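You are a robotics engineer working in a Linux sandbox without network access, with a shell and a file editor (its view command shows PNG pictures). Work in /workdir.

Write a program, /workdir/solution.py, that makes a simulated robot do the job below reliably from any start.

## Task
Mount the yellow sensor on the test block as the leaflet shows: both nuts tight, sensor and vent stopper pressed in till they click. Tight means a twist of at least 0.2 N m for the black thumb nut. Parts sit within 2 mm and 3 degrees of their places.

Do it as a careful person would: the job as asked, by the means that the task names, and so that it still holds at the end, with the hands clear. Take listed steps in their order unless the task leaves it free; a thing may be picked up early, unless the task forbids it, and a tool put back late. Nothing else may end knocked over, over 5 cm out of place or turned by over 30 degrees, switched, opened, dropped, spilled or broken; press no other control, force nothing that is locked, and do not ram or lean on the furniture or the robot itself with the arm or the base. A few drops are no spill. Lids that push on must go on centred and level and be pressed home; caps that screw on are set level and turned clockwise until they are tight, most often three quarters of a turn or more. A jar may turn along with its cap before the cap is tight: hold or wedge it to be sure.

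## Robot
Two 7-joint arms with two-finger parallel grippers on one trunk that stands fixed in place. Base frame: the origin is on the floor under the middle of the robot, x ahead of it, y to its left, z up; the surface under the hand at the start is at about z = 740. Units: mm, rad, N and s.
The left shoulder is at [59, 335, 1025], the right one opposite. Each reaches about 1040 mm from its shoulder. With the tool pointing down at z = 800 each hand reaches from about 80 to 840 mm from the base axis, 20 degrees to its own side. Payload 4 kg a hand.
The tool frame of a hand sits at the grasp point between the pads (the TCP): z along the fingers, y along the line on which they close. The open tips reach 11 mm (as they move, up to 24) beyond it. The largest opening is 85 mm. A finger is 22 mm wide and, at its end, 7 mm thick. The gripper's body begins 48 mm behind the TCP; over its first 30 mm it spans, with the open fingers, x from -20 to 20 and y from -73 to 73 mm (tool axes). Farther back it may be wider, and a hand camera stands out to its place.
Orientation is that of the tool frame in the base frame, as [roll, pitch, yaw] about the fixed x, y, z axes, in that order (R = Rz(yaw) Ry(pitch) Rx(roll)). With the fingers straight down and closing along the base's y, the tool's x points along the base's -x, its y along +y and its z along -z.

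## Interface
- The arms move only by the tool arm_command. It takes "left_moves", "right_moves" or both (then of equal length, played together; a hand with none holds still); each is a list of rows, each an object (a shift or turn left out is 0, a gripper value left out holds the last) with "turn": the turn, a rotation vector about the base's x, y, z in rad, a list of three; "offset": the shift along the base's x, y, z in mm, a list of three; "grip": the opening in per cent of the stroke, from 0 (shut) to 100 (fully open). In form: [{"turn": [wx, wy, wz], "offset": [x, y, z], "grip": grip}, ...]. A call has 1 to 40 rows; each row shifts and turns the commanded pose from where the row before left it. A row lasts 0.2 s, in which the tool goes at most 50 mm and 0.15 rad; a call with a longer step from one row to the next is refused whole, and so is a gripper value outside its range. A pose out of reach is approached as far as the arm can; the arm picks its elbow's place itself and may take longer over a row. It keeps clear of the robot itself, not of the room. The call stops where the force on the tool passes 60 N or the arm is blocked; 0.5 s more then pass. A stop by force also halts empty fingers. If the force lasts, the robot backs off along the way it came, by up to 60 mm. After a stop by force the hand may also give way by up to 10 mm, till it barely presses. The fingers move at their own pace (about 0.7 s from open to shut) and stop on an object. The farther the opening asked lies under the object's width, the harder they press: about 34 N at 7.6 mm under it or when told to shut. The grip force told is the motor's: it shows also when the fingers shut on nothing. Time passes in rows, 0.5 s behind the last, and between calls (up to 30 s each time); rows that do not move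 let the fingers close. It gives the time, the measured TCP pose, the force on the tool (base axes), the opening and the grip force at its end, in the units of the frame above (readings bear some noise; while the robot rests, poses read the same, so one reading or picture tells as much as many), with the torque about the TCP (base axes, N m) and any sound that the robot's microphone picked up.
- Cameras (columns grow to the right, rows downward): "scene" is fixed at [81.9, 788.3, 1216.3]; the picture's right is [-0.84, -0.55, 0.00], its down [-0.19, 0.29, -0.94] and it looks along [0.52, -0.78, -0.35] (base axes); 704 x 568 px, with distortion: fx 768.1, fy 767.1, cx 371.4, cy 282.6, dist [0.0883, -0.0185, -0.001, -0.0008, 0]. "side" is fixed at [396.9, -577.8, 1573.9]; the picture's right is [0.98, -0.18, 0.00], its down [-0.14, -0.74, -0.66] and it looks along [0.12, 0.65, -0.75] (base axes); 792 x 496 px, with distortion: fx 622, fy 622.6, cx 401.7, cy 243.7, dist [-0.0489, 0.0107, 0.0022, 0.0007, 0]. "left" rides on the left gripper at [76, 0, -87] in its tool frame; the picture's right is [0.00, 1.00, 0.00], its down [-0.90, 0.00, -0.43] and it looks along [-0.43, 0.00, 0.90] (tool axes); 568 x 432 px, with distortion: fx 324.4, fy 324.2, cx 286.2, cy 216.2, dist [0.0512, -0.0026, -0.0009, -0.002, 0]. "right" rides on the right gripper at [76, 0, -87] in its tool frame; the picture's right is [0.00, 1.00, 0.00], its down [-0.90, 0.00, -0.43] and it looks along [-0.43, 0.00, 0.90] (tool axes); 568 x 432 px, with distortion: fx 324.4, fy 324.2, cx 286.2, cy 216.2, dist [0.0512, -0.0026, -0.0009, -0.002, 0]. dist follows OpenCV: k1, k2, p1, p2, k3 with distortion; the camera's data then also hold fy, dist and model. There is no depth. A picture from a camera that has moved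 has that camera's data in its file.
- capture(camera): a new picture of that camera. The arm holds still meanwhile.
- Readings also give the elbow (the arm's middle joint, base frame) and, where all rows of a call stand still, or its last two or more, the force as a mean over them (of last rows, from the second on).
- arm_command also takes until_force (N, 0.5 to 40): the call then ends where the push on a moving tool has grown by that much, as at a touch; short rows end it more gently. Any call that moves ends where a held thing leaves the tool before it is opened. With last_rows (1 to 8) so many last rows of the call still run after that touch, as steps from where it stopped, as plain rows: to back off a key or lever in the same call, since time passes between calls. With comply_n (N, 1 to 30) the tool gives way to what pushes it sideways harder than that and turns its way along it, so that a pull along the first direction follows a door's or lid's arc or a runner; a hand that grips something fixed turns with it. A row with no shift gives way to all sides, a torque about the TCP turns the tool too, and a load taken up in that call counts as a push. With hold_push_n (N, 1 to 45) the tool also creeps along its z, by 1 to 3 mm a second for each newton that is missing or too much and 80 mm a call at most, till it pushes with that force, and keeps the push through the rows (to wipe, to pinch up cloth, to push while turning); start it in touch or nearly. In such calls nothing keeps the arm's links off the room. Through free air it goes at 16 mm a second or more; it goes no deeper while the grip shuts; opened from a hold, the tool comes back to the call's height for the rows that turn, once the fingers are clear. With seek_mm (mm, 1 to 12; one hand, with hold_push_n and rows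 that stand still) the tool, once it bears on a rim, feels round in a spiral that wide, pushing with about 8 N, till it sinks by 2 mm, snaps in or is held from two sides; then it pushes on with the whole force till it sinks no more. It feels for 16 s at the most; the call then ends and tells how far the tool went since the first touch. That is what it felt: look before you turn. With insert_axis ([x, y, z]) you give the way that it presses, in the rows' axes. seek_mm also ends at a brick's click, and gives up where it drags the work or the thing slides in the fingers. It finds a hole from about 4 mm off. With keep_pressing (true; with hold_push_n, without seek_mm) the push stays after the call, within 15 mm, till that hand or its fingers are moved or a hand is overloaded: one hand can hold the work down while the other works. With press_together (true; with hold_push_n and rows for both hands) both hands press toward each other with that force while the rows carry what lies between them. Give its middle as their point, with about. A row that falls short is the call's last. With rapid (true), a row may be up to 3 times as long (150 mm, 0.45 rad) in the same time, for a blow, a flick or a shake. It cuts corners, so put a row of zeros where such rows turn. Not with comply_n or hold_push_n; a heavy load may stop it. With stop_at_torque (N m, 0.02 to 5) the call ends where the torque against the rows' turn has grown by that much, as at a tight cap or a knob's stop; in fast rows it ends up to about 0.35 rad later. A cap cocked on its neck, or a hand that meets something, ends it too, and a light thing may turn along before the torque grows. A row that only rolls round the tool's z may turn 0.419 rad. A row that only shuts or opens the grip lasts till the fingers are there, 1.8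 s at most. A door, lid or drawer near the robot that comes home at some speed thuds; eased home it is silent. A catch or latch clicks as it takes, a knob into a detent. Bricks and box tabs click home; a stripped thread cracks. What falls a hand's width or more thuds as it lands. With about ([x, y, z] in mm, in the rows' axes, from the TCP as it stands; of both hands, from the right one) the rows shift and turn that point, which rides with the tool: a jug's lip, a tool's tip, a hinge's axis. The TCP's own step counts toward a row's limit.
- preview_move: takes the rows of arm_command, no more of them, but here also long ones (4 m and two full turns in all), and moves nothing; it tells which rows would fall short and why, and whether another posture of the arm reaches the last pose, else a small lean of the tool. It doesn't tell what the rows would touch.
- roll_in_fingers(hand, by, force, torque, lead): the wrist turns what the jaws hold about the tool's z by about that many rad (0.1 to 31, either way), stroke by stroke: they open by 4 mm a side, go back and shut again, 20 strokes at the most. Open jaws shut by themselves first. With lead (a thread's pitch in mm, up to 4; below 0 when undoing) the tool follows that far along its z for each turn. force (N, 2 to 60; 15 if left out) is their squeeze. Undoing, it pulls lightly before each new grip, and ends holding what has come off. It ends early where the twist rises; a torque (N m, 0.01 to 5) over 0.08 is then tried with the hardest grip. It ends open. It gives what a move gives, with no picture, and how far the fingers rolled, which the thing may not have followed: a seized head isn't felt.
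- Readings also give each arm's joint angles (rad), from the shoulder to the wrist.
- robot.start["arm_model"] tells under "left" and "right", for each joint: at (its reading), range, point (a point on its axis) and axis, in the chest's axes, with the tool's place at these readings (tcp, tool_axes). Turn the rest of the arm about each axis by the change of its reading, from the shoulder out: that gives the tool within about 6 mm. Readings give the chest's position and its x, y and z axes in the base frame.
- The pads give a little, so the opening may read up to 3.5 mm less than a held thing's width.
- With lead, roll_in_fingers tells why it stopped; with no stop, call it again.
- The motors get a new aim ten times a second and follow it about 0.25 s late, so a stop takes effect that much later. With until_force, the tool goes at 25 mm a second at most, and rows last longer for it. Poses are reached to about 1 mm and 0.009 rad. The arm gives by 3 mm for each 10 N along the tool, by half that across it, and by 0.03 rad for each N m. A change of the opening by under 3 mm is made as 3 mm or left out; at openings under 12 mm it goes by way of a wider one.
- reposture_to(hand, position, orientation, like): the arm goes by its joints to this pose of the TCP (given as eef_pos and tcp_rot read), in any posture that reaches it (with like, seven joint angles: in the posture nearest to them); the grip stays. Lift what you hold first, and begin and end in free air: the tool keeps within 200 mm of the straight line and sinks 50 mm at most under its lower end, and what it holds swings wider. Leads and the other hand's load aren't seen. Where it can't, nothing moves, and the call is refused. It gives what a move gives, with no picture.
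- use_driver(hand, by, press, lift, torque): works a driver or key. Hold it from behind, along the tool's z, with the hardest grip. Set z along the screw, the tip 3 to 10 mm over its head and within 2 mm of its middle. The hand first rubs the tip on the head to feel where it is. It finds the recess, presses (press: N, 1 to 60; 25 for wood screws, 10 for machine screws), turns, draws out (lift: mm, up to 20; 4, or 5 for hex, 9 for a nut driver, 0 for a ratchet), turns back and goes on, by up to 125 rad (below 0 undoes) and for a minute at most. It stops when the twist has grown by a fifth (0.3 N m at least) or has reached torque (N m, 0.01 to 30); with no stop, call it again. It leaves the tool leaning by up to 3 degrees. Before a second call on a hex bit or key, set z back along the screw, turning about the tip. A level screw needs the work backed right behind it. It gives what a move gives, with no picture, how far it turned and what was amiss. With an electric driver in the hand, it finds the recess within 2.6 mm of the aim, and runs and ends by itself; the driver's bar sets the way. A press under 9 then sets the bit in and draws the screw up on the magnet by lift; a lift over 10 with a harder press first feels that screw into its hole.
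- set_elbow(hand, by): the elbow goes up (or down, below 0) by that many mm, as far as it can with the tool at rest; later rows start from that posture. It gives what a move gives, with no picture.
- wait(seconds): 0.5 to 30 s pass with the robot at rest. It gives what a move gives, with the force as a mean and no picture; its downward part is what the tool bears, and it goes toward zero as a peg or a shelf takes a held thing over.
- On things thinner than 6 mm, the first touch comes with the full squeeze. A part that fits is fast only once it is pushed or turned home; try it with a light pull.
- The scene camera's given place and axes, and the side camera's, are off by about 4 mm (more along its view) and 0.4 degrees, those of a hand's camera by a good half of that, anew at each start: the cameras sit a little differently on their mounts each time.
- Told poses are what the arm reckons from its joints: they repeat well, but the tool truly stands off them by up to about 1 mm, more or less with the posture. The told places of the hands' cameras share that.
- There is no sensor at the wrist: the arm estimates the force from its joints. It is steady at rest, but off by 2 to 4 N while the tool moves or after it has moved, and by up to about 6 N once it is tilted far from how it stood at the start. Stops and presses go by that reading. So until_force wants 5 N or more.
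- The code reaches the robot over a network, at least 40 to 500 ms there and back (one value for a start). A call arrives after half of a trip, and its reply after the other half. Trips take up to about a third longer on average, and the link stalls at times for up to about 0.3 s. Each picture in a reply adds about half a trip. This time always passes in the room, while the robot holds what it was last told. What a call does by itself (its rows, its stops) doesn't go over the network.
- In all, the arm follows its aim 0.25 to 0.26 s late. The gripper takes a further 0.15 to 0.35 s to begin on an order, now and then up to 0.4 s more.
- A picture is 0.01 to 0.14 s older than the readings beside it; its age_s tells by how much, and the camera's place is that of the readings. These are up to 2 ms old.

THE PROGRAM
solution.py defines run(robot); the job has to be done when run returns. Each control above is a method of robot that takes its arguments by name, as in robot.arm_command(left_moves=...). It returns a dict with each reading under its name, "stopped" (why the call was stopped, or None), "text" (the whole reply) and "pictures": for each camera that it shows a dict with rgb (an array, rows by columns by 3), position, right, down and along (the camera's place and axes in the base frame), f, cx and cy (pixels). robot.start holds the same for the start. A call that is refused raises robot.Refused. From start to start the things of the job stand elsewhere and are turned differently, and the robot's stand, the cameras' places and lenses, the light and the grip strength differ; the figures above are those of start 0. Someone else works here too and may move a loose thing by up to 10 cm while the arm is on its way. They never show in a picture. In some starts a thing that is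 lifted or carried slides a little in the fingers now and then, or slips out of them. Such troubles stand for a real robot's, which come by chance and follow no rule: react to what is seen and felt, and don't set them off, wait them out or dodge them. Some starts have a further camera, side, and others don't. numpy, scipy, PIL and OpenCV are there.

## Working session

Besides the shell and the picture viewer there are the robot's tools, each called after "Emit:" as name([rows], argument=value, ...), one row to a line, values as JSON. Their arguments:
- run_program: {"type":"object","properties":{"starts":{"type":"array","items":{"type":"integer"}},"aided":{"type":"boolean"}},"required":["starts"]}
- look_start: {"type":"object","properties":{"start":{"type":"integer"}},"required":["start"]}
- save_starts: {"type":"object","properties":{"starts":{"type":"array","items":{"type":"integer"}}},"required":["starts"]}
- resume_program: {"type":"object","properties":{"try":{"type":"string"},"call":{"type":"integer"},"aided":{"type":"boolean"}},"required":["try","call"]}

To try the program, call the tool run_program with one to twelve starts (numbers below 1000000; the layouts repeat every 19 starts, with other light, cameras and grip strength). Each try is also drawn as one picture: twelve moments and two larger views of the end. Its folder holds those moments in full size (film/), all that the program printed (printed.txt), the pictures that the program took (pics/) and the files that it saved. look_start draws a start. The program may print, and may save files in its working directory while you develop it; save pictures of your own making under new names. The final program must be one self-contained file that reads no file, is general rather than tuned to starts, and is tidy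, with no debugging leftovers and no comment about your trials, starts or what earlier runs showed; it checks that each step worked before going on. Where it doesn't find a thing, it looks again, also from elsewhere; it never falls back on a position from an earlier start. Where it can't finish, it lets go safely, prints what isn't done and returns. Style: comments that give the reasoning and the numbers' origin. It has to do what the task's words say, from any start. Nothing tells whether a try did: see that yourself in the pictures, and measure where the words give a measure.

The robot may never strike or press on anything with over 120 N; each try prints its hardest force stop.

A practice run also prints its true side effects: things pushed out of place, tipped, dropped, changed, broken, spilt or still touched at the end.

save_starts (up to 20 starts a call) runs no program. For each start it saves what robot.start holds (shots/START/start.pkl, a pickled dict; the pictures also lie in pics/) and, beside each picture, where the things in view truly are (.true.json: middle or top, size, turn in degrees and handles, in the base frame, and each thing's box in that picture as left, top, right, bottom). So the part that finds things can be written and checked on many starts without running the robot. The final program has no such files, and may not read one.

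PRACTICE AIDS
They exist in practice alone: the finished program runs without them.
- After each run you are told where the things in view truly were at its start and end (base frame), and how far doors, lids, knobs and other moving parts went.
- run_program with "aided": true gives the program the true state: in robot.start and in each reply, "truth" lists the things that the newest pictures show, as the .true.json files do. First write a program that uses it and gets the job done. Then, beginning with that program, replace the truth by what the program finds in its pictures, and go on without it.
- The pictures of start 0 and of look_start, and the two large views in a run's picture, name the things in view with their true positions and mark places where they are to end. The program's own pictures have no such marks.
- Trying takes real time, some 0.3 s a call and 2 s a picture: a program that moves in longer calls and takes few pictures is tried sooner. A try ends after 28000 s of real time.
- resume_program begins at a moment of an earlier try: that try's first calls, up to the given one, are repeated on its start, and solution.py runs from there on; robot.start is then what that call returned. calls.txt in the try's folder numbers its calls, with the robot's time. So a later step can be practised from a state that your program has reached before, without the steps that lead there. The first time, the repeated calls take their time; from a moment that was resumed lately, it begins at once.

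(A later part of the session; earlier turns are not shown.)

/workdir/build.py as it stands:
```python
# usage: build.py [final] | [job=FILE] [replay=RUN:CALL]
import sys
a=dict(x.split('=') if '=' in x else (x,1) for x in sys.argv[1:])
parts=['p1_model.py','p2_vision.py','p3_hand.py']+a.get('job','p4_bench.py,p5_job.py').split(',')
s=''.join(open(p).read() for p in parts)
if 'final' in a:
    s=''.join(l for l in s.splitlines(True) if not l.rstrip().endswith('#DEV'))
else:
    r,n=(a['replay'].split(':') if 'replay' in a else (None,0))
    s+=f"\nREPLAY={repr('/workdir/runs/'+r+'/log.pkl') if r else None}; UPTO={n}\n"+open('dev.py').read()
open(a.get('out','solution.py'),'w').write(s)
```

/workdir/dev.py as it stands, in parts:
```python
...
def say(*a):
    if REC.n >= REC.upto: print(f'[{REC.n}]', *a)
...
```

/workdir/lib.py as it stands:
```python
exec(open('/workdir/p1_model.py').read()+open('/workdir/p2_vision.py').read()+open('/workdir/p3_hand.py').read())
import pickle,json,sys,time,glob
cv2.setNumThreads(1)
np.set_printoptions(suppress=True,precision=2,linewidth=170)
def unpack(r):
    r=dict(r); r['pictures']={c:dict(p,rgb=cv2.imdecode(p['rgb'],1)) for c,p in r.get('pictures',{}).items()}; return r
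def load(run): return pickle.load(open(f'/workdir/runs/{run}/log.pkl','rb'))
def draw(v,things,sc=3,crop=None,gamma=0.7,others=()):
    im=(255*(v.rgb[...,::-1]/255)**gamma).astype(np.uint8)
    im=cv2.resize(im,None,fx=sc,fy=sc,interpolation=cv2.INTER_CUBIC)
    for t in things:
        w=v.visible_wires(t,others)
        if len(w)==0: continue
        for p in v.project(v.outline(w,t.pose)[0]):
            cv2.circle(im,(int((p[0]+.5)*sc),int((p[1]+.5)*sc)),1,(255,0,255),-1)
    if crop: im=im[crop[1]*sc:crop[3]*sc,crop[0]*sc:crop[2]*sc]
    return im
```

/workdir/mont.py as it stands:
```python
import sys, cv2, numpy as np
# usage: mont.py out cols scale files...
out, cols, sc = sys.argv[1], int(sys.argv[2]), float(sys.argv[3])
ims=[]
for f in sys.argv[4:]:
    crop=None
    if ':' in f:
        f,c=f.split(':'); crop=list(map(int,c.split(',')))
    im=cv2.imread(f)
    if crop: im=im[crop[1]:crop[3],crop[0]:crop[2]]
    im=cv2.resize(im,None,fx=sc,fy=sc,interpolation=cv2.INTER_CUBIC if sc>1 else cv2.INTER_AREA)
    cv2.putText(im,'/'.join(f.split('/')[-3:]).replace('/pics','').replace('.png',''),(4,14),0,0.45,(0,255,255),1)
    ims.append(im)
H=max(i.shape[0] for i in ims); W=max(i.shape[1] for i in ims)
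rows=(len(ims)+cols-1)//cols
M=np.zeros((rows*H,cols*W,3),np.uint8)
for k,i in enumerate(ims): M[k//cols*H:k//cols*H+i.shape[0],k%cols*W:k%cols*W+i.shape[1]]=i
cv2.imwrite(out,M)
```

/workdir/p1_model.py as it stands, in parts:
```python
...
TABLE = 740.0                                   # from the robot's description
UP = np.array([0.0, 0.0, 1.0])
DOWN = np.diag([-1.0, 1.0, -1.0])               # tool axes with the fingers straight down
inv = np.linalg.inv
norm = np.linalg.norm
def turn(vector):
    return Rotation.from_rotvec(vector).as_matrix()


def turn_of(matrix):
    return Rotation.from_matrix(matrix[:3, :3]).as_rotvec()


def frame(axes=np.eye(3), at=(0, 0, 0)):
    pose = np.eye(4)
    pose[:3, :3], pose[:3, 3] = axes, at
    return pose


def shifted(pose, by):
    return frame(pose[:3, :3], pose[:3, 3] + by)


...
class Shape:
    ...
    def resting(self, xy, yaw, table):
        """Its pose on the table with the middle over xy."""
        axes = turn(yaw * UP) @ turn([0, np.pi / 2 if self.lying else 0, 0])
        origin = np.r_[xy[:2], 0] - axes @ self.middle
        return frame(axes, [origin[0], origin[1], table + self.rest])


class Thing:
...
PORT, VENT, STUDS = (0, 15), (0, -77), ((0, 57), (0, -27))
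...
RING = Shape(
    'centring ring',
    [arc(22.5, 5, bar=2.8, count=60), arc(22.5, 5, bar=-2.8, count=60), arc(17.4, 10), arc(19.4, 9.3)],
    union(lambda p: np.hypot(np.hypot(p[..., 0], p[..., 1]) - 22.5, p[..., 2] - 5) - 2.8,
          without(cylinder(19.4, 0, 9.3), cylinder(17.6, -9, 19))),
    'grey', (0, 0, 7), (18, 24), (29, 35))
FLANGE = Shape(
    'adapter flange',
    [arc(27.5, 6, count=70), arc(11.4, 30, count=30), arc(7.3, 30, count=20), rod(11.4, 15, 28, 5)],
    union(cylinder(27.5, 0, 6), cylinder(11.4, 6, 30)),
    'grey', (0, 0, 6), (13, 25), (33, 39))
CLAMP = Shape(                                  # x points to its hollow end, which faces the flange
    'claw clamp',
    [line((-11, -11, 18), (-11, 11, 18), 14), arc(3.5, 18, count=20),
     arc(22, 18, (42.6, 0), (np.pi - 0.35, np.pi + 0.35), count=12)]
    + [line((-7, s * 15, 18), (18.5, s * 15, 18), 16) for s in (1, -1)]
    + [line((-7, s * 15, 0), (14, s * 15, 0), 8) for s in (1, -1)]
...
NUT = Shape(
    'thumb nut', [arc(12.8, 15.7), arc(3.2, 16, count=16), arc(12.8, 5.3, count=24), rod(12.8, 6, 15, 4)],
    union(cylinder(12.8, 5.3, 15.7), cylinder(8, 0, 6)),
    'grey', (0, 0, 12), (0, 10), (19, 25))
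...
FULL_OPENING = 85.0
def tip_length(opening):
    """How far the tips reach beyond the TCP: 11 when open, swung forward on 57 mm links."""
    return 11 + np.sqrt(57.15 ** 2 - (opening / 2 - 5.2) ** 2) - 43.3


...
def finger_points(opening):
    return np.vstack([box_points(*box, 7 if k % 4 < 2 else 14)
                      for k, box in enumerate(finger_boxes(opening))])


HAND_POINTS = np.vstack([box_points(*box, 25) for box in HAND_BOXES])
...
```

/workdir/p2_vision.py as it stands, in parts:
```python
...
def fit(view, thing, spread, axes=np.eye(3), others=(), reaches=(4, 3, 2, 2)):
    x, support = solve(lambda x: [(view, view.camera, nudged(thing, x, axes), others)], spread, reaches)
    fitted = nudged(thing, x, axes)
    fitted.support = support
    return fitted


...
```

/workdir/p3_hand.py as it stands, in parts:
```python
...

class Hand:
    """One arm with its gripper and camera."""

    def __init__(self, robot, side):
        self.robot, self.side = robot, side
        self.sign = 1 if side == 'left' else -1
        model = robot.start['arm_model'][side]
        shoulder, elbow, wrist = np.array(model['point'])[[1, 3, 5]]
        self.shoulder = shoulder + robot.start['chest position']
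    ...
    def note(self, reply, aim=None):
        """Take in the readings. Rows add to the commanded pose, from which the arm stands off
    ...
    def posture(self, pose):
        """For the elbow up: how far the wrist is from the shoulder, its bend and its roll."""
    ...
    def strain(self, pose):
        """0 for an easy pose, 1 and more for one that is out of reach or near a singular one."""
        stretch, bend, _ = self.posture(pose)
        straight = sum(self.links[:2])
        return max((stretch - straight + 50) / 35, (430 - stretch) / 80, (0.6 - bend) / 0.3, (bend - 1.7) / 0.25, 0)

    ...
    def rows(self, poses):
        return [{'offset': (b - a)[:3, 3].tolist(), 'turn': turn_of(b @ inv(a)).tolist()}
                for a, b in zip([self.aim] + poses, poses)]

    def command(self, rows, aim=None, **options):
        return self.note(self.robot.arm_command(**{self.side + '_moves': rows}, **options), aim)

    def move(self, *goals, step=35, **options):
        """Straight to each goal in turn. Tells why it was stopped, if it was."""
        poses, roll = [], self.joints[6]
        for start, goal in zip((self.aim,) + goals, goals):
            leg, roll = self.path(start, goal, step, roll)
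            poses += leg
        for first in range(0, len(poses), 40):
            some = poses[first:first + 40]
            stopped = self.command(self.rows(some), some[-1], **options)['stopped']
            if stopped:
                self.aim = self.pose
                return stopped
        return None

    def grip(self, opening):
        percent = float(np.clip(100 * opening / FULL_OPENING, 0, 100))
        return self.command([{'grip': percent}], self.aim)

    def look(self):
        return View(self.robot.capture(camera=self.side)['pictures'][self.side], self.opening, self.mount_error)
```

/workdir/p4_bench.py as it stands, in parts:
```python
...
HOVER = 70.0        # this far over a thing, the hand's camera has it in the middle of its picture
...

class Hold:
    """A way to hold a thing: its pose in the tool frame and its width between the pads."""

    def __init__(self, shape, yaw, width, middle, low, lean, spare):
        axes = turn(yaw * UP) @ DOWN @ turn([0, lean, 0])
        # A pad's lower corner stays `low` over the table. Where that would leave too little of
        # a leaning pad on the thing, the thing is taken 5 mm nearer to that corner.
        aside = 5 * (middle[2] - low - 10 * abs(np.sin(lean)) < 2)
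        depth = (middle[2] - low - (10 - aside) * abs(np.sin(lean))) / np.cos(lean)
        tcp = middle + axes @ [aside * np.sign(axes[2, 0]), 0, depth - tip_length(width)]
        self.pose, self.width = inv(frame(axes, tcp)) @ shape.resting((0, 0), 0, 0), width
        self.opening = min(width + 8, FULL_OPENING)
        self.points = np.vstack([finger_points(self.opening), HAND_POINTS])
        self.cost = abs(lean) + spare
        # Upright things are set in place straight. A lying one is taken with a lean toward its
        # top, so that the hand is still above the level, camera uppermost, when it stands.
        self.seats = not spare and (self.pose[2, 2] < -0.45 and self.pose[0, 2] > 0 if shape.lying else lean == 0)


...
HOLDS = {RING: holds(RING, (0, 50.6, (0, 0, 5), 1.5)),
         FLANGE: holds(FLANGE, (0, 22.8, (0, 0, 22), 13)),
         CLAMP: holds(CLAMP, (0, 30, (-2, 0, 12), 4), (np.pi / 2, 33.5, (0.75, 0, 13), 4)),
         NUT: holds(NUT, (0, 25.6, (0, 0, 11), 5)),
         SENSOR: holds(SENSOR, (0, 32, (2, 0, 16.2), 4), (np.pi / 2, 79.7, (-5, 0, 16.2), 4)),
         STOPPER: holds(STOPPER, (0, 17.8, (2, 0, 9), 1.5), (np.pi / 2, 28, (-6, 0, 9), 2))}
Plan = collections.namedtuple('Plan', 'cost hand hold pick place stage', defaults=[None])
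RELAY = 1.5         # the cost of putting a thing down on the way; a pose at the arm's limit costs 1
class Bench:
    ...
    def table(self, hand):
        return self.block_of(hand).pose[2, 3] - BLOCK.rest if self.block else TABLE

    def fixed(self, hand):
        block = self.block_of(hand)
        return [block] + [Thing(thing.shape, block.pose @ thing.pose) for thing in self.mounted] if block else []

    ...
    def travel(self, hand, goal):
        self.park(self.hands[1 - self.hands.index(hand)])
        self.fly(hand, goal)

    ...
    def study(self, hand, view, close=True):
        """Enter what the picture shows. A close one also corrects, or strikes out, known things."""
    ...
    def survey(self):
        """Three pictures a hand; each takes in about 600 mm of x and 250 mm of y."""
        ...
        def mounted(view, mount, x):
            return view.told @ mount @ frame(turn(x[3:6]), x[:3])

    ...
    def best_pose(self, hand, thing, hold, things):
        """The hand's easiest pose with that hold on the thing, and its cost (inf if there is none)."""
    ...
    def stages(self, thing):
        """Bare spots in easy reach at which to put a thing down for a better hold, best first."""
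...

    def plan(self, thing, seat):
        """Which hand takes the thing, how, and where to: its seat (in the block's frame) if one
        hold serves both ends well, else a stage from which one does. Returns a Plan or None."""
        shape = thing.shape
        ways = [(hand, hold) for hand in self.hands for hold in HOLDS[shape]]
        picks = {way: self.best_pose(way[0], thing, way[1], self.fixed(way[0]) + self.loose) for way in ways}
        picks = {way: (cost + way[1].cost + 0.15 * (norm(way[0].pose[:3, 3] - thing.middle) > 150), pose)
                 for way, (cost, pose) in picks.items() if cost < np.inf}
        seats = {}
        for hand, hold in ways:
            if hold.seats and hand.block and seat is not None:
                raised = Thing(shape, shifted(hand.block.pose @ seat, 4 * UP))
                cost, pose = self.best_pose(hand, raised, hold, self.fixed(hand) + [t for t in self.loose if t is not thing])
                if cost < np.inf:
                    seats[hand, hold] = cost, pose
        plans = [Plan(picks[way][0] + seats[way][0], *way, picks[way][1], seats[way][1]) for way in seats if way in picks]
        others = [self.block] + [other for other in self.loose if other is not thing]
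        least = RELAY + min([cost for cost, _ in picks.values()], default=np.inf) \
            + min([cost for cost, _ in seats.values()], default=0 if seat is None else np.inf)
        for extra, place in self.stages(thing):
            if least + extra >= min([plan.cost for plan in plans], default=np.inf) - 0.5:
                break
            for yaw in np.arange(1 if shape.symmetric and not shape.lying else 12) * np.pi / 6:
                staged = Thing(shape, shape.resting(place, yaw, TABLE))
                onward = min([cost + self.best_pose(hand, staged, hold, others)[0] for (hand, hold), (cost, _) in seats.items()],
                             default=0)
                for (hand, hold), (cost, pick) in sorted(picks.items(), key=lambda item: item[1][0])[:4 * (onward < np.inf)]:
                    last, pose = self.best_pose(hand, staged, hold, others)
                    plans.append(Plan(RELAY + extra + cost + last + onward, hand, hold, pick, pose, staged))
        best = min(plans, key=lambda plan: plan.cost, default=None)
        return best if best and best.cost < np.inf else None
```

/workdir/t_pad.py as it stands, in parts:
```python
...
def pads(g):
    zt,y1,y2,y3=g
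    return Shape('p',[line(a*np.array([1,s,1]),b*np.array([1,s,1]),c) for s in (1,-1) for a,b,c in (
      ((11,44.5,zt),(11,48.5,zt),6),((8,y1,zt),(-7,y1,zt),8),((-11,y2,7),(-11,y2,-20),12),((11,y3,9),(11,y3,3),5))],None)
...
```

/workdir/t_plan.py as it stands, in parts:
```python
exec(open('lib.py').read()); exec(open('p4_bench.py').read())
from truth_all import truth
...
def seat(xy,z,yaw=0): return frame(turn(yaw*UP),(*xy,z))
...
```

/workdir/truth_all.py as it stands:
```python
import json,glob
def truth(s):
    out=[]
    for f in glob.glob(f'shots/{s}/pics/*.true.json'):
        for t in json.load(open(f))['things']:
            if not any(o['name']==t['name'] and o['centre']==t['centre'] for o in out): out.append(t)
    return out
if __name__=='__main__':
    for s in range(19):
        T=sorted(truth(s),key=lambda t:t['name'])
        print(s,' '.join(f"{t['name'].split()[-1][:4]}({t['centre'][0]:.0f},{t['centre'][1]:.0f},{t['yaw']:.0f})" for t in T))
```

```bash
cd /workdir; python3 - <<'E'
s=open('p4_bench.py').read()
i=s.index("class Hold:"); j=s.index("HOLDS = ")
s=s[:i]+'''Hold = collections.namedtuple('Hold', 'pose width opening points cost seats')


def holds(shape, *grips):
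    """The ways to hold a thing; a Hold's pose is the thing's in the tool frame.

    A grip is (yaw, width, middle, low) on the thing at rest with yaw 0: the pads close on that
    middle, their lowest corner `low` over the table. The first grip suits the thing's seat.
    A second one, by its ends, and holds that lean or are off the pads' middle, are for things
    that lie far out or in a tight spot.
    """
    found = []
    for rank, (yaw, width, middle, low) in enumerate(grips):
        opening = min(width + 8, FULL_OPENING)
        points = np.vstack([finger_points(opening), HAND_POINTS])
        for side, lean, roll, aside in itertools.product(
                (0,) if shape.symmetric and not shape.lying else (0, np.pi), np.arange(-4, 5) * 0.13,
                (0, 0.14, -0.14) if shape.lying and rank == 0 else (0,), (0, 6, -6)):
            axes = turn((yaw + side) * UP) @ DOWN @ turn([roll, 0, 0]) @ turn([0, lean, 0])
            sag = 10 * abs(axes[2, 0]) - aside * axes[2, 0] + (opening / 2 + 7) * abs(axes[2, 1])
            depth = (middle[2] - low - sag) / -axes[2, 2]           # of the tips beyond the middle
            pose = inv(frame(axes, middle + axes @ [aside, 0, depth - tip_length(width)])) @ shape.resting((0, 0), 0, 0)
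            # Upright things are set in place straight. A lying one is taken with a lean toward
            # its top, so that the hand is 30 degrees over the level, camera up, when it stands.
            seats = pose[2, 2] < -0.45 and pose[0, 2] > 0 if shape.lying else lean == 0
            if depth > 2:
                found.append(Hold(pose, width, opening, points, abs(lean) + 3 * abs(roll) + abs(aside) / 15 + 0.7 * rank,
                                  seats and rank == roll == aside == 0))
    return found


'''+s[j:]
i=s.index("    def plan(self")
s=s[:i]+'''    def plan(self, thing, seat):
        """Which hand takes the thing, how, and where to: to its seat (in the block's frame) if one
        hold serves both ends well, else to a stage from which one does. None if there is no way."""
        shape = thing.shape
        others = self.fixed(self.hands[0]) + [other for other in self.loose if other is not thing]
        picks, seats, plans = [], [], []
        for hand, hold in itertools.product(self.hands, HOLDS[shape]):
            cost, pick = self.best_pose(hand, thing, hold, others)
            cost += hold.cost + 0.15 * (norm(hand.pose[:3, 3] - thing.middle) > 150)
            if cost < np.inf:
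                picks.append(Plan(cost, hand, hold, pick, None))
            if hold.seats and hand.block:
                more, place = self.best_pose(hand, Thing(shape, shifted(hand.block.pose @ seat, 4 * UP)), hold, others)
                if more < np.inf:
                    seats.append(Plan(more + hold.cost, hand, hold, None, place))
                    plans += [Plan(cost + more, hand, hold, pick, place)] * (cost < np.inf)
        if not picks or not seats:
            return None
        picks.sort(key=lambda plan: plan.cost)
        for extra, spot in self.stages(thing)[:25]:
            if any(plan.cost < RELAY + extra + picks[0].cost + min(way.cost for way in seats) + 0.3 for plan in plans):
                break
            for yaw in np.arange(1 if shape.symmetric and not shape.lying else 12) * np.pi / 6:
                staged = Thing(shape, shape.resting(spot, yaw, TABLE))
                onward = min(way.cost + self.best_pose(way.hand, staged, way.hold, others)[0] for way in seats)
                for way in picks[:6] if onward < np.inf else ():
                    more, place = self.best_pose(way.hand, staged, way.hold, others)
                    if more < np.inf:
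                        plans.append(way._replace(cost=way.cost + RELAY + extra + more + onward, place=place, stage=staged))
        return min(plans, key=lambda plan: plan.cost, default=None)
'''
open('p4_bench.py','w').write(s)
s=open('p3_hand.py').read()
s=s.replace("(stretch - straight + 50) / 35","(stretch - straight + 50) / 41")
open('p3_hand.py','w').write(s)
E
sed -i 's/plans += \[Plan(cost + more, hand, hold, pick, place)\] \* (cost < np.inf)/if cost < np.inf:\n                        plans.append(Plan(cost + more, hand, hold, pick, place))/' p4_bench.py
export OMP_NUM_THREADS=1 OPENBLAS_NUM_THREADS=1; (python3 t_plan.py 0 1 4 5 10 > v/d0.txt 2>&1 &  python3 t_plan.py 11 13 16 17 18 > v/d1.txt 2>&1; wait); cat v/d0.txt v/d1.txt
```

```text
0 5s rin:l0.6 fla:l0.2 cla:l0.5 cla:l2.6>l0.4 nut:r2.2>l0.2 nut:r2.2>l0.2 sen:l0.8 sto:l1.3
1 4s rin:l0.6 fla:l0.2 cla:l2.8>l0.3 cla:r0.5 nut:l0.2 nut:r0.5 sen:l3.1>r0.7 sto:l1.1
4 4s rin:r0.6 fla:l0.4 cla:l3.5>l0.5 cla:r0.3 nut:r1.4 nut:r2.3>r0.2 sen:l0.8 sto:l5.5>r1.1
5 6s rin:l0.6 fla:l2.4>l0.2 cla:r2.6>l0.5 cla:r0.4 nut:l0.2 nut:r0.2 sen:l2.7>l0.8 sto:l2.9>r1.1
10 6s rin:l0.6 fla:l0.2 cla:l0.3 cla:l0.6 nut:l0.2 nut:r0.4 sen:l0.8 sto:l3.1>r1.1
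11 3s rin:l0.6 fla:l0.2 cla:l0.4 cla:r0.4 nut:l0.2 nut:r0.2 sen:r3.0>l0.7 sto:l2.4
13 4s rin:r0.6 fla:l0.2 cla:r0.5 cla:r3.3>r0.5 nut:r0.4 nut:r0.2 sen:l0.8 sto:l4.1>l1.3
16 4s rin:l0.6 fla:l0.2 cla:r0.8 cla:r0.6 nut:r0.8 nut:r0.2 sen:l0.8 sto:r6.1>l1.3
17 3s rin:l0.7 fla:l2.5>l0.2 cla:l0.5 cla:r2.4>l0.6 nut:r1.9>l0.2 nut:r2.2>l0.5 sen:l0.7 sto:l1.3
18 8s rin:l0.6 fla:l0.2 cla:r2.2>l0.6 cla:r0.6 nut:r2.3>l0.4 nut:r0.5 sen:r2.3>l0.8 sto:r2.8>r1.1
```

```bash
cd /workdir; cat > p5_job.py <<'E'


# ---------------------------------------------------------------------------- the job

def seat_at(xy, z, yaw=0.0):
    return frame(turn(yaw * UP), (*xy, z))


class Job(Bench):

    def in_hand(self, hand, view, others=()):
        """Fit the held thing, which can have slid and turned between the pads. False if it is gone."""
        held = Thing(hand.held.shape, view.tool @ hand.held.pose)
        fitted = fit(view, held, [2, 0.3, 2, 0.01, 0.03, 0.01], view.tool[:3, :3], others, (6, 4, 3, 2, 2))
        pose = inv(view.tool) @ fitted.pose
        say('  in hand', held.shape.name, round(fitted.support, 2), (fitted.middle - held.middle) @ view.tool[:3, :3], np.degrees(turn_of(pose @ inv(hand.held.pose))), 'w', hand.opening)  #DEV
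        hand.held = Thing(held.shape, pose, fitted.support)
        return fitted.support > 0.3

    def pick(self, plan, thing):
        hand, hold = plan.hand, plan.hold
        hand.move(shifted(plan.pick, 30 * UP), grip=hold.opening)
        stopped = hand.move(plan.pick, step=4, until_force=10)
        say('  down', stopped, (hand.pose - plan.pick)[:3, 3], hand.force, hand.opening)  #DEV
        if not stopped:
            hand.grip(hold.width - 9)
            say('  gripped', hand.opening, hold.width, hand.force)  #DEV
            if abs(hand.opening - hold.width + 1) < 3.5:
                self.loose.remove(thing)
                hand.held = Thing(thing.shape, hold.pose)
                hand.move(shifted(plan.pick, 8 * UP), step=4)
                return True
            hand.grip(hold.opening)
        hand.move(shifted(plan.pick, HOVER * UP))
        return False

    def aim_for(self, hand, target, planned):
        """The tool's pose that brings the held thing to the target, as near to the planned as may be."""
        if hand.held.shape.symmetric:
            spin = turn_of(inv(target) @ planned @ hand.held.pose)[2]
            (a, b), (c, d) = (inv(target) @ planned @ hand.held.pose)[:2, :2]
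            target = target @ frame(turn(np.arctan2(c - b, a + d) * UP))
        return target @ inv(hand.held.pose)

    def let_go(self, hand, opening):
        hand.grip(opening)
        hand.held = None
        hand.move(shifted(hand.aim, 20 * UP), step=10)

    def put_down(self, plan):
        hand = plan.hand
        self.travel(hand, shifted(plan.place, 40 * UP))
        view = hand.look()
        self.in_hand(hand, view)
        goal = self.aim_for(hand, shifted(plan.stage.pose, (self.table(hand) - TABLE) * UP), plan.place)
        hand.move(shifted(goal, 8 * UP))
        stopped = hand.move(shifted(goal, -0.5 * UP), step=2, until_force=8)
        say('  put down', stopped, (hand.pose - goal)[:3, 3], hand.force)  #DEV
        self.let_go(hand, plan.hold.opening)
        self.loose.append(plan.stage)

    def fetch(self, shape, seat):
        seen_from = None
        for _ in range(12):
            thing = max([thing for thing in self.loose if thing.shape is shape], key=lambda thing: thing.support)
            plan = self.plan(thing, seat)
            hand, hover = plan.hand, shifted(plan.pick, HOVER * UP)
            say(shape.name, hand.side, round(plan.cost, 2), thing.middle, 'stage', plan.stage and plan.stage.middle, np.array(hand.posture(plan.pick)))  #DEV
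            if seen_from is not hand or norm((hand.pose - hover)[:3, 3]) > 30:
                self.travel(hand, hover)
                hand.grip(FULL_OPENING)
                self.study(hand, hand.look())
                seen_from = hand
                continue
            seen_from = None
            if self.pick(plan, thing):
                if not plan.stage:
                    return plan
                self.put_down(plan)

    def offer(self, plan, seat, height):
        """Bring the held thing over its seat, look at both, and return the tool's pose at the seat."""
        hand = plan.hand
        self.travel(hand, shifted(self.aim_for(hand, hand.block.pose @ seat, plan.place), height * UP))
        view = hand.look()
        self.in_hand(hand, view)
        held = Thing(hand.held.shape, view.tool @ hand.held.pose)
        block = fit(view, hand.block, [0.7, 0.7, 0.3, 1e-4, 1e-4, 0.002], others=[held] + self.fixed(hand)[1:])
        say('  block', round(block.support, 2), block.middle - hand.block.middle)  #DEV
        return self.aim_for(hand, block.pose @ seat, plan.place)

    def lower(self, hand, goal, start, end, step):
        hand.move(shifted(goal, start * UP), step=10)
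        hand.note(self.robot.wait(seconds=0.5), hand.aim)
        say('  before', (hand.pose - goal)[:3, 3], hand.force)  #DEV
        stopped = hand.move(shifted(goal, end * UP), step=step, until_force=8)
        say('  lowered', stopped, (hand.pose - goal)[:3, 3], hand.force)  #DEV
        return stopped

    def inspect(self, hand, shape, seat, goal):
        hand.move(shifted(goal, 60 * UP), grip=FULL_OPENING)
        view = hand.look()
        guess = Thing(shape, hand.block.pose @ seat)
        thing = fit(view, guess, [2, 2, 2, .05, .05, .1], others=self.fixed(hand), reaches=(6, 4, 3, 2, 2))
        block = fit(view, hand.block, [0.7, 0.7, 0.3, 1e-4, 1e-4, 0.002], others=[thing] + self.fixed(hand)[1:])
        pose = inv(block.pose) @ thing.pose
        say('  seated', round(thing.support, 2), (pose - seat)[:3, 3], np.degrees(turn_of(pose @ inv(seat))), block.middle - hand.block.middle)  #DEV
        self.mounted.append(Thing(shape, seat))

    def simple(self, shape, seat, entry):
        plan = self.fetch(shape, seat)
        goal = self.offer(plan, seat, entry + 12)
        self.lower(plan.hand, goal, entry + 3, -2, 2)
        self.let_go(plan.hand, plan.hold.opening)
        self.inspect(plan.hand, shape, seat, goal)


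def run(robot):
    job = Job(robot)
    job.survey()
    job.simple(RING, seat_at(PORT, -2.2), 3)
    job.simple(FLANGE, seat_at(PORT, 5.3), 3)
    job.simple(CLAMP, seat_at(STUDS[0], 0, -np.pi / 2), 30)
    job.simple(CLAMP, seat_at(STUDS[1], 0, np.pi / 2), 30)
    seat = seat_at(STUDS[0], 28)
    plan = job.fetch(NUT, seat)
    goal = job.offer(plan, seat, 14)
    job.lower(plan.hand, goal, 5, -6, 1)
    plan.hand.look()
E
python3 - <<'E'
s=open('/workdir/p3_hand.py').read()
s=s.replace('''    def move(self, *goals, step=35, **options):''','''    def move(self, *goals, step=35, grip=None, **options):''')
s=s.replace('''            stopped = self.command(self.rows(some), some[-1], **options)['stopped']
''','''            rows = self.rows(some)
            if grip is not None:
                rows[0]['grip'] = percent(grip)
            stopped = self.command(rows, some[-1], **options)['stopped']
''')
s=s.replace('''        percent = float(np.clip(100 * opening / FULL_OPENING, 0, 100))
        return self.command([{'grip': percent}], self.aim)''','''        return self.command([{'grip': percent(opening)}], self.aim)''')
s=s.replace('''class Hand:''','''def percent(opening):
    return float(np.clip(100 * opening / FULL_OPENING, 0, 100))


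class Hand:''')
open('/workdir/p3_hand.py','w').write(s)
E
python3 build.py
```

```text
(no output)
```

Emit:
run_program(starts=[14], aided=true)

```text
start 14: the program ran to its end; ended at 207 s after 111 calls; force stops 0; side effects: kf nut0 is still touched; picture: runs/007_start14/film.png
truly, at the start (base frame, mm): centring ring middle [453.0, 97.0, 745.0], turned 58.0 degrees; adapter flange middle [562.0, 121.0, 755.0], turned 115.0 degrees; claw clamp middle [696.0, -91.0, 749.0], turned -168.0 degrees; claw clamp middle [699.0, -272.0, 749.0], turned 121.0 degrees; black thumb nut middle [598.0, -332.0, 748.0], turned 177.0 degrees; black thumb nut middle [473.0, -156.0, 748.0], turned 112.0 degrees; yellow sensor middle [660.0, 241.0, 756.0], turned 103.0 degrees; vent stopper middle [713.0, 145.0, 749.0], turned 142.0 degrees; sensor stand middle [720.0, 40.0, 751.0], turned -90.0 degrees; red scrap tray middle [610.0, 410.0, 754.0], turned -90.0 degrees
truly, at the end (base frame, mm): centring ring middle [580.0, -69.0, 776.0], turned 43.0 degrees; adapter flange middle [580.0, -69.0, 793.0], turned 100.0 degrees; claw clamp middle [580.0, -34.0, 783.0], turned 90.0 degrees; claw clamp middle [579.0, -95.0, 798.0], turned -91.0 degrees; black thumb nut middle [580.0, -27.0, 811.0], turned -153.0 degrees; black thumb nut middle [473.0, -156.0, 748.0], turned 112.0 degrees; yellow sensor middle [660.0, 241.0, 756.0], turned 103.0 degrees; vent stopper middle [713.0, 145.0, 749.0], turned 142.0 degrees; sensor stand middle [720.0, 40.0, 751.0], turned -90.0 degrees; sensor leaflet middle [880.0, -151.0, 873.0], turned -88.0 degrees; red scrap tray middle [610.0, 410.0, 754.0], turned -90.0 degrees; new filter element middle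 [600.0, 770.0, 768.0], turned -90.0 degrees
ore [ 0.31 -0.25  5.41] [-0.9 -1.2 -0.6]
[61]   lowered None [ 0.21  0.05 -2.29] [-0.1 -1.   0.9]
[65]   seated 0.65 [-0.11  0.73 -1.42] [-0.34  0.02 -0.04] [ 0.16 -0.13  0.17]
[65] claw clamp right 0.49 [694.63 -91.04 755.6 ] stage None [682.44   1.2   -0.16]
[69]   refit claw clamp 0.96 [0.87 1.15 0.69]
[69] claw clamp right 0.22 [695.49 -89.89 756.29] stage None [683.72   1.21  -0.16]
[71]   down None [ 0.76 -0.01 -0.99] [-0.1  1.6  0.6] 37.7
[72]   gripped 29.9 30 [ 0.4 -0.7 -0.4]
[75]   in hand claw clamp 0.82 [-1.22  0.03 -0.1 ] [-0.04  0.92 -0.06] w 29.9
[75]   block 0.9 [ 0.46 -0.33 -0.31]
[77]   before [-0.31  0.26 32.01] [ 0.1  0.6 -1.9]
[78]   lowered stopped in row 15 (right hand): the force on the tool changed by as much as was asked; the commanded pose now lies on the row's line, as far along as the tool got [-0.11 -0.04 10.51] [-0.5  1.6  0.9]
[82]   seated 0.32 [-0.37 -1.19  0.14] [-0.02 -0.33  0.82] [ 0.12  0.1  -0.12]
[82] claw clamp right 0.46 [ 698.63 -269.17  756.3 ] stage None [646.15   1.07  -1.14]
[85]   refit claw clamp 0.95 [ 0.51 -0.58 -0.  ]
[85]   refit thumb nut 0.79 [ 0.82 -0.47 -0.  ]
[85] claw clamp right 0.26 [ 699.14 -269.75  756.29] stage None [646.6    1.07  -1.14]
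[87]   down None [ 0.28  0.23 -0.1 ] [0.8 0.9 0. ] 38.3
[88]   gripped 29.9 30 [ 0.6  0.9 -1.7]
[91]   in hand claw clamp 0.79 [ 0.22  0.11 -0.48] [0.01 0.08 0.08] w 29.9
[91]   block 0.79 [ 0.36 -0.08 -0.31]
[93]   before [ 0.23  0.98 33.48] [ 0.6  1.1 -2.2]
[94]   lowered stopped in row 5 (right hand): the force on the tool changed by as much as was asked; the commanded pose now lies on the row's line, as far along as the tool got [ 0.43  0.88 30.08] [-0.3  1.7 -0.3]
[98]   seated 0.36 [ 0.73  1.35 -0.89] [ 1.39 -0.75 -0.24] [ 0.21  0.05 -0.16]
[98] thumb nut right 0.16 [ 598.17 -330.3   753.29] stage None [543.78   0.79   0.78]
[101]   refit thumb nut 0.79 [-0.01 -0.79  0.  ]
[101] thumb nut right 0.0 [ 598.16 -331.09  753.3 ] stage None [543.76   0.79   0.52]
[103]   down None [ 0.04 -0.51 -0.94] [-0.2  1.7 -0.9] 33.9
[104]   gripped 25.2 25.6 [-0.6  1.   0.1]
[107]   in hand thumb nut 0.54 [-0.69  0.12  0.11] [ 0.01  0.61 -0.  ] w 25.2
[107]   block 0.93 [ 0.08 -0.44 -0.01]
[109]   before [-0.39  0.62  5.17] [ 0.8  1.  -1.1]
[110]   lowered stopped in row 11 (right hand): the force on the tool changed by as much as was asked; the commanded pose now lies on the row's line, as far along as the tool got [-0.19  0.12  0.37] [ 0.2 -0.8  0.1]
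cpu 28 calls 111
```

```bash
cd /workdir; grep -v found runs/007_start14/printed.txt | head -30 | cut -c1-170; ls runs/007_start14/pics | grep png | tr '\n' ' '
```

```text
[22] right calibrated 0.7663172147396127 [-0.75 -0.08 -0.99] [ -6.71   0.51 -10.34] block [580.18 -83.3  775.3 ]
[31] left calibrated 0.8426383290393851 [-0.15  0.25 -0.11] [ 2.31  1.08 -0.39] block [579.97 -83.53 774.6 ]
[31] centring ring right 0.43 [451.45  97.69 747.6 ] stage None [586.95   0.89   2.05]
[35]   refit centring ring 0.73 [1.39 0.57 0.69]
[35]   refit adapter flange 0.74 [1.16 0.4  0.68]
[35] centring ring right 0.28 [452.85  98.25 748.29] stage None [588.37   0.89   1.53]
[37]   down None [ 0.35 -0.45 -0.28] [-0.2  1.4 -1. ] 59.2
[38]   gripped 49.3 50.6 [ 0.8  1.1 -1.6]
[41]   in hand centring ring 0.5 [-0.15  0.02  0.64] [-0.17  1.02  0.  ] w 49.3
[41]   block 0.8 [-0.39 -0.53 -0.3 ]
[43]   before [-0.05 -0.16  6.27] [-1.4  0.2 -1.1]
[44]   lowered None [-0.05 -0.26 -0.43] [-0.7  0.7  3.4]
[48]   seated 0.71 [ 0.    0.22 -1.97] [ 0.7   0.31 -0.02] [ 0.23 -0.18 -0.22]
[48] adapter flange left 0.15 [561.9  122.1  747.29] stage None [548.73   0.82   1.96]
[52]   refit adapter flange 0.81 [ 0.1   0.13 -0.67]
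[52] adapter flange left 0.0 [562.   122.23 746.62] stage None [548.67   0.82   1.69]
[54]   down None [-0.3  -0.03 -0.03] [ 0.7 -0.6  0.9] 31.6
[55]   gripped 22.9 22.8 [ 0.5 -0.6  0.8]
[58]   in hand adapter flange 0.79 [0.29 0.03 0.35] [-0.21  0.91  0.  ] w 22.9
[58]   block 0.9 [0.11 0.04 0.54]
[60]   before [ 0.31 -0.25  5.41] [-0.9 -1.2 -0.6]
[61]   lowered None [ 0.21  0.05 -2.29] [-0.1 -1.   0.9]
[65]   seated 0.65 [-0.11  0.73 -1.42] [-0.34  0.02 -0.04] [ 0.16 -0.13  0.17]
[65] claw clamp right 0.49 [694.63 -91.04 755.6 ] stage None [682.44   1.2   -0.16]
[69]   refit claw clamp 0.96 [0.87 1.15 0.69]
[69] claw clamp right 0.22 [695.49 -89.89 756.29] stage None [683.72   1.21  -0.16]
[71]   down None [ 0.76 -0.01 -0.99] [-0.1  1.6  0.6] 37.7
[72]   gripped 29.9 30 [ 0.4 -0.7 -0.4]
[75]   in hand claw clamp 0.82 [-1.22  0.03 -0.1 ] [-0.04  0.92 -0.06] w 29.9
[75]   block 0.9 [ 0.46 -0.33 -0.31]
000_left.png 000_right.png 000_scene.png 000_side.png 004_left.png 006_left.png 008_left.png 012_right.png 014_right.png 017_right.png 020_right.png 022_right.png 025_right.png 027_right.png 031_left.png 034_left.png 036_left.png 039_left.png 044_right.png 052_right.png 060_right.png 065_left.png 073_left.png 081_left.png 086_right.png 093_right.png 101_right.png 104_right.png 111_right.png 119_right.png 122_right.png 129_right.png 134_right.png 
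```

```bash
cd /workdir; P=runs/007_start14/pics; C=134,100,434,400; python3 mont.py v/a.png 4 1 $P/052_right.png:$C $P/060_right.png:$C $P/073_left.png:$C $P/081_left.png:$C $P/093_right.png:$C $P/101_right.png:$C $P/111_right.png:$C $P/119_right.png:$C $P/129_right.png:$C $P/134_right.png:$C
```

```text
(no output)
```

View /workdir/v/a.png

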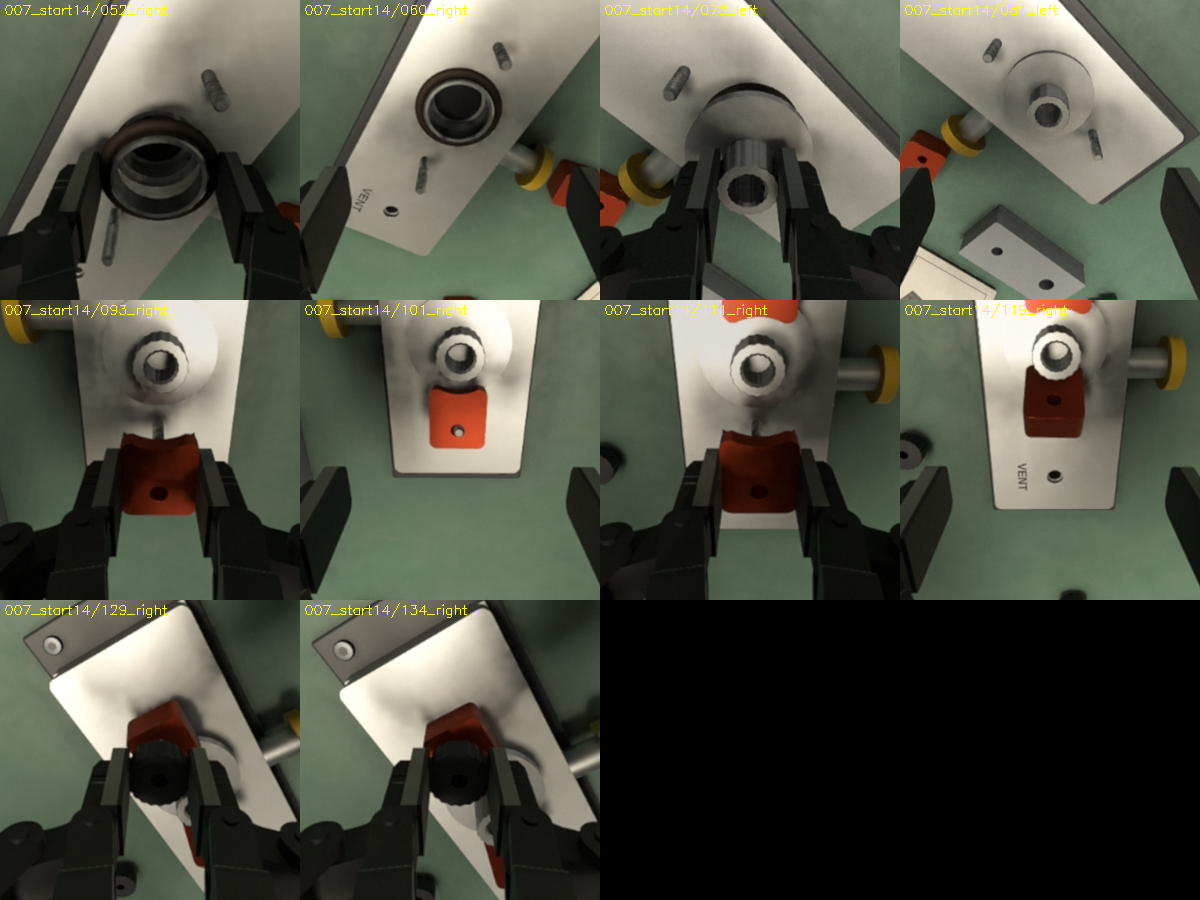

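```bash
cd /workdir; python3 - <<'E'
s=open('p5_job.py').read()
i=s.index("def run(robot)")
s=s[:i]+'''def txt(r):
    return ' | '.join(l for l in r['text'].splitlines() if not any(k in l for k in ('left_','right_','chest','time_s')))+' t=%s'%r['time_s']
def run(robot):
    job = Job(robot)
    job.survey()
    job.simple(RING, seat_at(PORT, -2.2), 3)
    job.simple(FLANGE, seat_at(PORT, 5.3), 3)
    job.simple(CLAMP, seat_at(STUDS[0], 0, -np.pi / 2), 30)
    seat=seat_at(STUDS[1], 0, np.pi / 2)
    plan = job.fetch(CLAMP, seat)
    goal = job.offer(plan, seat, 42)
    hand=plan.hand
    job.lower(hand, goal, 33, -2, 2)
    r=hand.command([{}]*5,hold_push_n=10,seek_mm=3)
    say(txt(r),(hand.pose-goal)[:3,3],hand.force)
    r=hand.command([{}]*5,hold_push_n=10,seek_mm=3)
    say(txt(r),(hand.pose-goal)[:3,3],hand.force)
    job.let_go(hand, plan.hold.opening)
    job.inspect(hand, CLAMP, seat, goal)
    seat = seat_at(STUDS[0], 28)
    plan = job.fetch(NUT, seat)
    goal = job.offer(plan, seat, 14)
    hand=plan.hand
    job.lower(plan.hand, goal, 5, -6, 1)
    for k in range(2):
        r=hand.note(robot.roll_in_fingers(hand=hand.side,by=6.28,force=15,torque=0.3,lead=1.0))
        say(txt(r),(hand.pose-goal)[:3,3],hand.force,hand.opening,hand.joints[6],[t for t in r.get('truth',[]) if 'nut' in t['name']])
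        hand.look(); say([t['centre'] for t in robot.last.get('truth',[]) if 'nut' in t['name']])
'''
open('p5_job.py','w').write(s)
E
python3 build.py replay=007_start14:94
```

```text
(no output)
```

Emit:
resume_program(try="007_start14", call=94, aided=true)

```text
start 14: the program ran to its end; ended at 292 s after 22 calls; force stops 0; side effects: none; picture: runs/008_start14/film.png
truly, at the start (base frame, mm): centring ring middle [453.0, 97.0, 745.0], turned 58.0 degrees; adapter flange middle [562.0, 121.0, 755.0], turned 115.0 degrees; claw clamp middle [696.0, -91.0, 749.0], turned -168.0 degrees; claw clamp middle [699.0, -272.0, 749.0], turned 121.0 degrees; black thumb nut middle [598.0, -332.0, 748.0], turned 177.0 degrees; black thumb nut middle [473.0, -156.0, 748.0], turned 112.0 degrees; yellow sensor middle [660.0, 241.0, 756.0], turned 103.0 degrees; vent stopper middle [713.0, 145.0, 749.0], turned 142.0 degrees; sensor stand middle [720.0, 40.0, 751.0], turned -90.0 degrees; red scrap tray middle [610.0, 410.0, 754.0], turned -90.0 degrees
truly, at the end (base frame, mm): centring ring middle [580.0, -69.0, 776.0], turned 43.0 degrees; adapter flange middle [580.0, -69.0, 793.0], turned 100.0 degrees; claw clamp middle [580.0, -33.0, 783.0], turned 89.0 degrees; claw clamp middle [579.0, -105.0, 783.0], turned -90.0 degrees; black thumb nut middle [580.0, -28.0, 805.0], turned -156.0 degrees; black thumb nut middle [473.0, -156.0, 748.0], turned 112.0 degrees; yellow sensor middle [660.0, 241.0, 756.0], turned 103.0 degrees; vent stopper middle [713.0, 145.0, 749.0], turned 142.0 degrees; sensor stand middle [720.0, 40.0, 751.0], turned -90.0 degrees; sensor leaflet middle [880.0, -151.0, 873.0], turned -88.0 degrees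; red scrap tray middle [610.0, 410.0, 754.0], turned -90.0 degrees; new filter element middle [600.0, 770.0, 768.0], turned -90.0 degrees
d in row 5 (right hand): the force on the tool changed by as much as was asked; the commanded pose now lies on the row's line, as far along as the tool got [ 0.43  0.88 30.08] [-0.3  1.7 -0.3]
[95] right joints allow a turn about the tool's z of: [4.887, -2.618] | the right tool went since the first touch: [-1.6, -1.9, -20.0] | stopped in row 5 (right hand): it sank and bears again, or is held from two sides; the commanded pose is now the measured one t=210.7 [-1.37 -0.92 10.08] [ 1.4 -0.4 -0.3]
[96] right joints allow a turn about the tool's z of: [4.887, -2.618] | the right tool went since the first touch: [0.3, -0.1, -10.3] | stopped in row 5 (right hand): it sank and bears again, or is held from two sides; the commanded pose is now the measured one t=213.2 [-0.77 -0.92 -0.42] [-0.1  0.   0.2]
[100]   seated 0.95 [-0.43 -0.18 -1.08] [ 0.18 -0.09 -0.11] [ 0.17 -0.09 -0.27]
[100] thumb nut right 0.16 [ 598.17 -330.3   753.29] stage None [543.78   0.79   0.78]
[103]   refit thumb nut 0.8 [-0.07 -0.71  0.  ]
[103] thumb nut right 0.0 [ 598.11 -331.01  753.3 ] stage None [543.7    0.79   0.52]
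[105]   down None [-0.1   0.02  0.16] [ 0.5  0.  -0.8] 33.9
[106]   gripped 25.2 25.6 [ 0.6  0.1 -0.9]
[109]   in hand thumb nut 0.55 [-0.75  0.06  0.94] [-0.01  1.2   0.  ] w 25.2
[109]   block 0.93 [ 0.05 -0.14 -0.03]
[111]   before [-0.25  0.13  5.18] [ 1.4  0.9 -1. ]
[112]   lowered stopped in row 11 (right hand): the force on the tool changed by as much as was asked; the commanded pose now lies on the row's line, as far along as the tool got [-0.05 -0.47 -0.32] [-0.7  0.1 -0.1]
[113] fingers rolled: 6.283 | strokes: 3 t=258.4 [-1.05 -1.97 -1.42] [ 0.   0.6 -0.8] 38.0 -2.379 [{'name': 'black thumb nut', 'centre': [580.0, -28.0, 806.0], 'size': [26.0, 25.0, 16.0], 'yaw': -156.0, 'tilt': 0, 'foot_top_z': [798.0, 814.0]}, {'name': 'black thumb nut', 'centre': [473.0, -156.0, 748.0], 'size': [26.0, 25.0, 16.0], 'yaw': 112.0, 'tilt': 0, 'foot_top_z': [740.0, 756.0]}]
[114] [[580.0, -28.0, 806.0], [473.0, -156.0, 748.0]]
[115] fingers rolled: 6.283 | strokes: 3 t=291.5 [-0.65 -1.77 -1.22] [0.7 0.6 0.2] 38.0 -2.37 [{'name': 'black thumb nut', 'centre': [580.0, -28.0, 805.0], 'size': [26.0, 25.0, 16.0], 'yaw': -156.0, 'tilt': 0, 'foot_top_z': [797.0, 813.0]}, {'name': 'black thumb nut', 'centre': [473.0, -156.0, 748.0], 'size': [26.0, 25.0, 16.0], 'yaw': 112.0, 'tilt': 0, 'foot_top_z': [740.0, 756.0]}]
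[116] [[580.0, -28.0, 805.0], [473.0, -156.0, 748.0]]
cpu 23 calls 116
```

```bash
cd /workdir; cat >> p5_job.py <<'E'
    for k in range(2):
        r=hand.note(robot.roll_in_fingers(hand=hand.side,by=31,force=15,torque=0.3,lead=1.0))
        say(txt(r),(hand.pose-goal)[:3,3],hand.force,hand.opening,hand.joints[6],r[hand.side+'_wrist_torque'],list(r))
        hand.look(); say([(t['centre'],t['yaw']) for t in robot.last.get('truth',[]) if 'nut' in t['name'] or 'clamp' in t['name'] or 'flange' in t['name']])
E
python3 build.py replay=008_start14:116
```

```text
(no output)
```

Emit:
resume_program(try="008_start14", call=116, aided=true)

```text
start 14: the program ran to its end; ended at 437 s after 4 calls; force stops 0; side effects: none; picture: runs/009_start14/film.png
truly, at the start (base frame, mm): centring ring middle [453.0, 97.0, 745.0], turned 58.0 degrees; adapter flange middle [562.0, 121.0, 755.0], turned 115.0 degrees; claw clamp middle [696.0, -91.0, 749.0], turned -168.0 degrees; claw clamp middle [699.0, -272.0, 749.0], turned 121.0 degrees; black thumb nut middle [598.0, -332.0, 748.0], turned 177.0 degrees; black thumb nut middle [473.0, -156.0, 748.0], turned 112.0 degrees; yellow sensor middle [660.0, 241.0, 756.0], turned 103.0 degrees; vent stopper middle [713.0, 145.0, 749.0], turned 142.0 degrees; sensor stand middle [720.0, 40.0, 751.0], turned -90.0 degrees; red scrap tray middle [610.0, 410.0, 754.0], turned -90.0 degrees
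truly, at the end (base frame, mm): adapter flange middle [580.0, -69.0, 793.0], turned 100.0 degrees; claw clamp middle [580.0, -33.0, 783.0], turned 89.0 degrees; claw clamp middle [579.0, -105.0, 783.0], turned -90.0 degrees; black thumb nut middle [580.0, -28.0, 801.0], turned 174.0 degrees; black thumb nut middle [473.0, -156.0, 748.0], turned 112.0 degrees; yellow sensor middle [660.0, 241.0, 756.0], turned 103.0 degrees; vent stopper middle [713.0, 145.0, 749.0], turned 142.0 degrees; sensor stand middle [720.0, 40.0, 751.0], turned -90.0 degrees; sensor leaflet middle [880.0, -151.0, 873.0], turned -88.0 degrees; red scrap tray middle [610.0, 410.0, 754.0], turned -90.0 degrees
[116] [[580.0, -28.0, 805.0], [473.0, -156.0, 748.0]]
[117] fingers rolled: 13.09 | strokes: 5 t=376.1 [ 0.45 -0.77 -3.32] [0.3 0.2 0.5] 38.0 -2.824 [-0.04, 0.05, 0.11] ['stopped', 'text', 'time_s', 'left_eef_pos', 'left_tcp_rot', 'left_contact_force', 'left_mean force', 'left_wrist_torque', 'left_width', 'left_grasp_force', 'left_joint angles', 'left_elbow', 'right_eef_pos', 'right_tcp_rot', 'right_contact_force', 'right_mean force', 'right_wrist_torque', 'right_width', 'right_grasp_force', 'right_joint angles', 'right_elbow', 'chest position', 'chest axes', 'fingers rolled', 'strokes', 'truth', 'pictures']
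[118] [([580.0, -69.0, 793.0], 100.0), ([580.0, -33.0, 783.0], 89.0), ([579.0, -105.0, 783.0], -90.0), ([580.0, -28.0, 803.0], 174.0), ([473.0, -156.0, 748.0], 112.0)]
[119] fingers rolled: 12.566 | strokes: 5 t=436.6 [-0.15 -1.27 -4.32] [-0.9  1.7 -0.3] 38.0 -2.826 [-0.09, -0.27, 0.0] ['stopped', 'text', 'time_s', 'left_eef_pos', 'left_tcp_rot', 'left_contact_force', 'left_mean force', 'left_wrist_torque', 'left_width', 'left_grasp_force', 'left_joint angles', 'left_elbow', 'right_eef_pos', 'right_tcp_rot', 'right_contact_force', 'right_mean force', 'right_wrist_torque', 'right_width', 'right_grasp_force', 'right_joint angles', 'right_elbow', 'chest position', 'chest axes', 'fingers rolled', 'strokes', 'truth', 'pictures']
[120] [([580.0, -69.0, 793.0], 100.0), ([580.0, -33.0, 783.0], 89.0), ([579.0, -105.0, 783.0], -90.0), ([580.0, -28.0, 801.0], 174.0), ([473.0, -156.0, 748.0], 112.0)]
cpu 24 calls 120
```

```bash
cd /workdir; cat >> p5_job.py <<'E'
    for k in range(2):
        r=hand.note(robot.roll_in_fingers(hand=hand.side,by=31,force=15,torque=0.3,lead=1.0))
        say(txt(r),r['stopped'],(hand.pose-goal)[:3,3],hand.force,hand.opening,hand.joints[6],r[hand.side+'_wrist_torque'])
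        hand.look(); say([(t['centre'],t['yaw']) for t in robot.last.get('truth',[]) if 'nut' in t['name'] or 'clamp' in t['name'] or 'flange' in t['name']])
E
python3 build.py replay=009_start14:120; python3 - <<'E'
exec(open('/workdir/lib.py').read())
L=load('009_start14'); print(L[119][2]['text'][-400:])
E
```

```text
right_contact_force: [-0.9, 1.7, -0.3]
right_mean force: [-0.64, 1.29, -0.1]
right_wrist_torque: [-0.09, -0.27, 0.0]
right_width: 38.0
right_grasp_force: 0.1
right_joint angles: [0.799, 0.967, 0.613, 1.147, -0.525, 1.213, -2.826]
right_elbow: [307.2, -85.0, 1260.8]
chest position: [0.2, -0.1, 1024.9]
chest axes: [[1.0, 0.0, 0.0], [0.0, 1.0, 0.0], [0.0, 0.0, 1.0]]
fingers rolled: 12.566
strokes: 5
```

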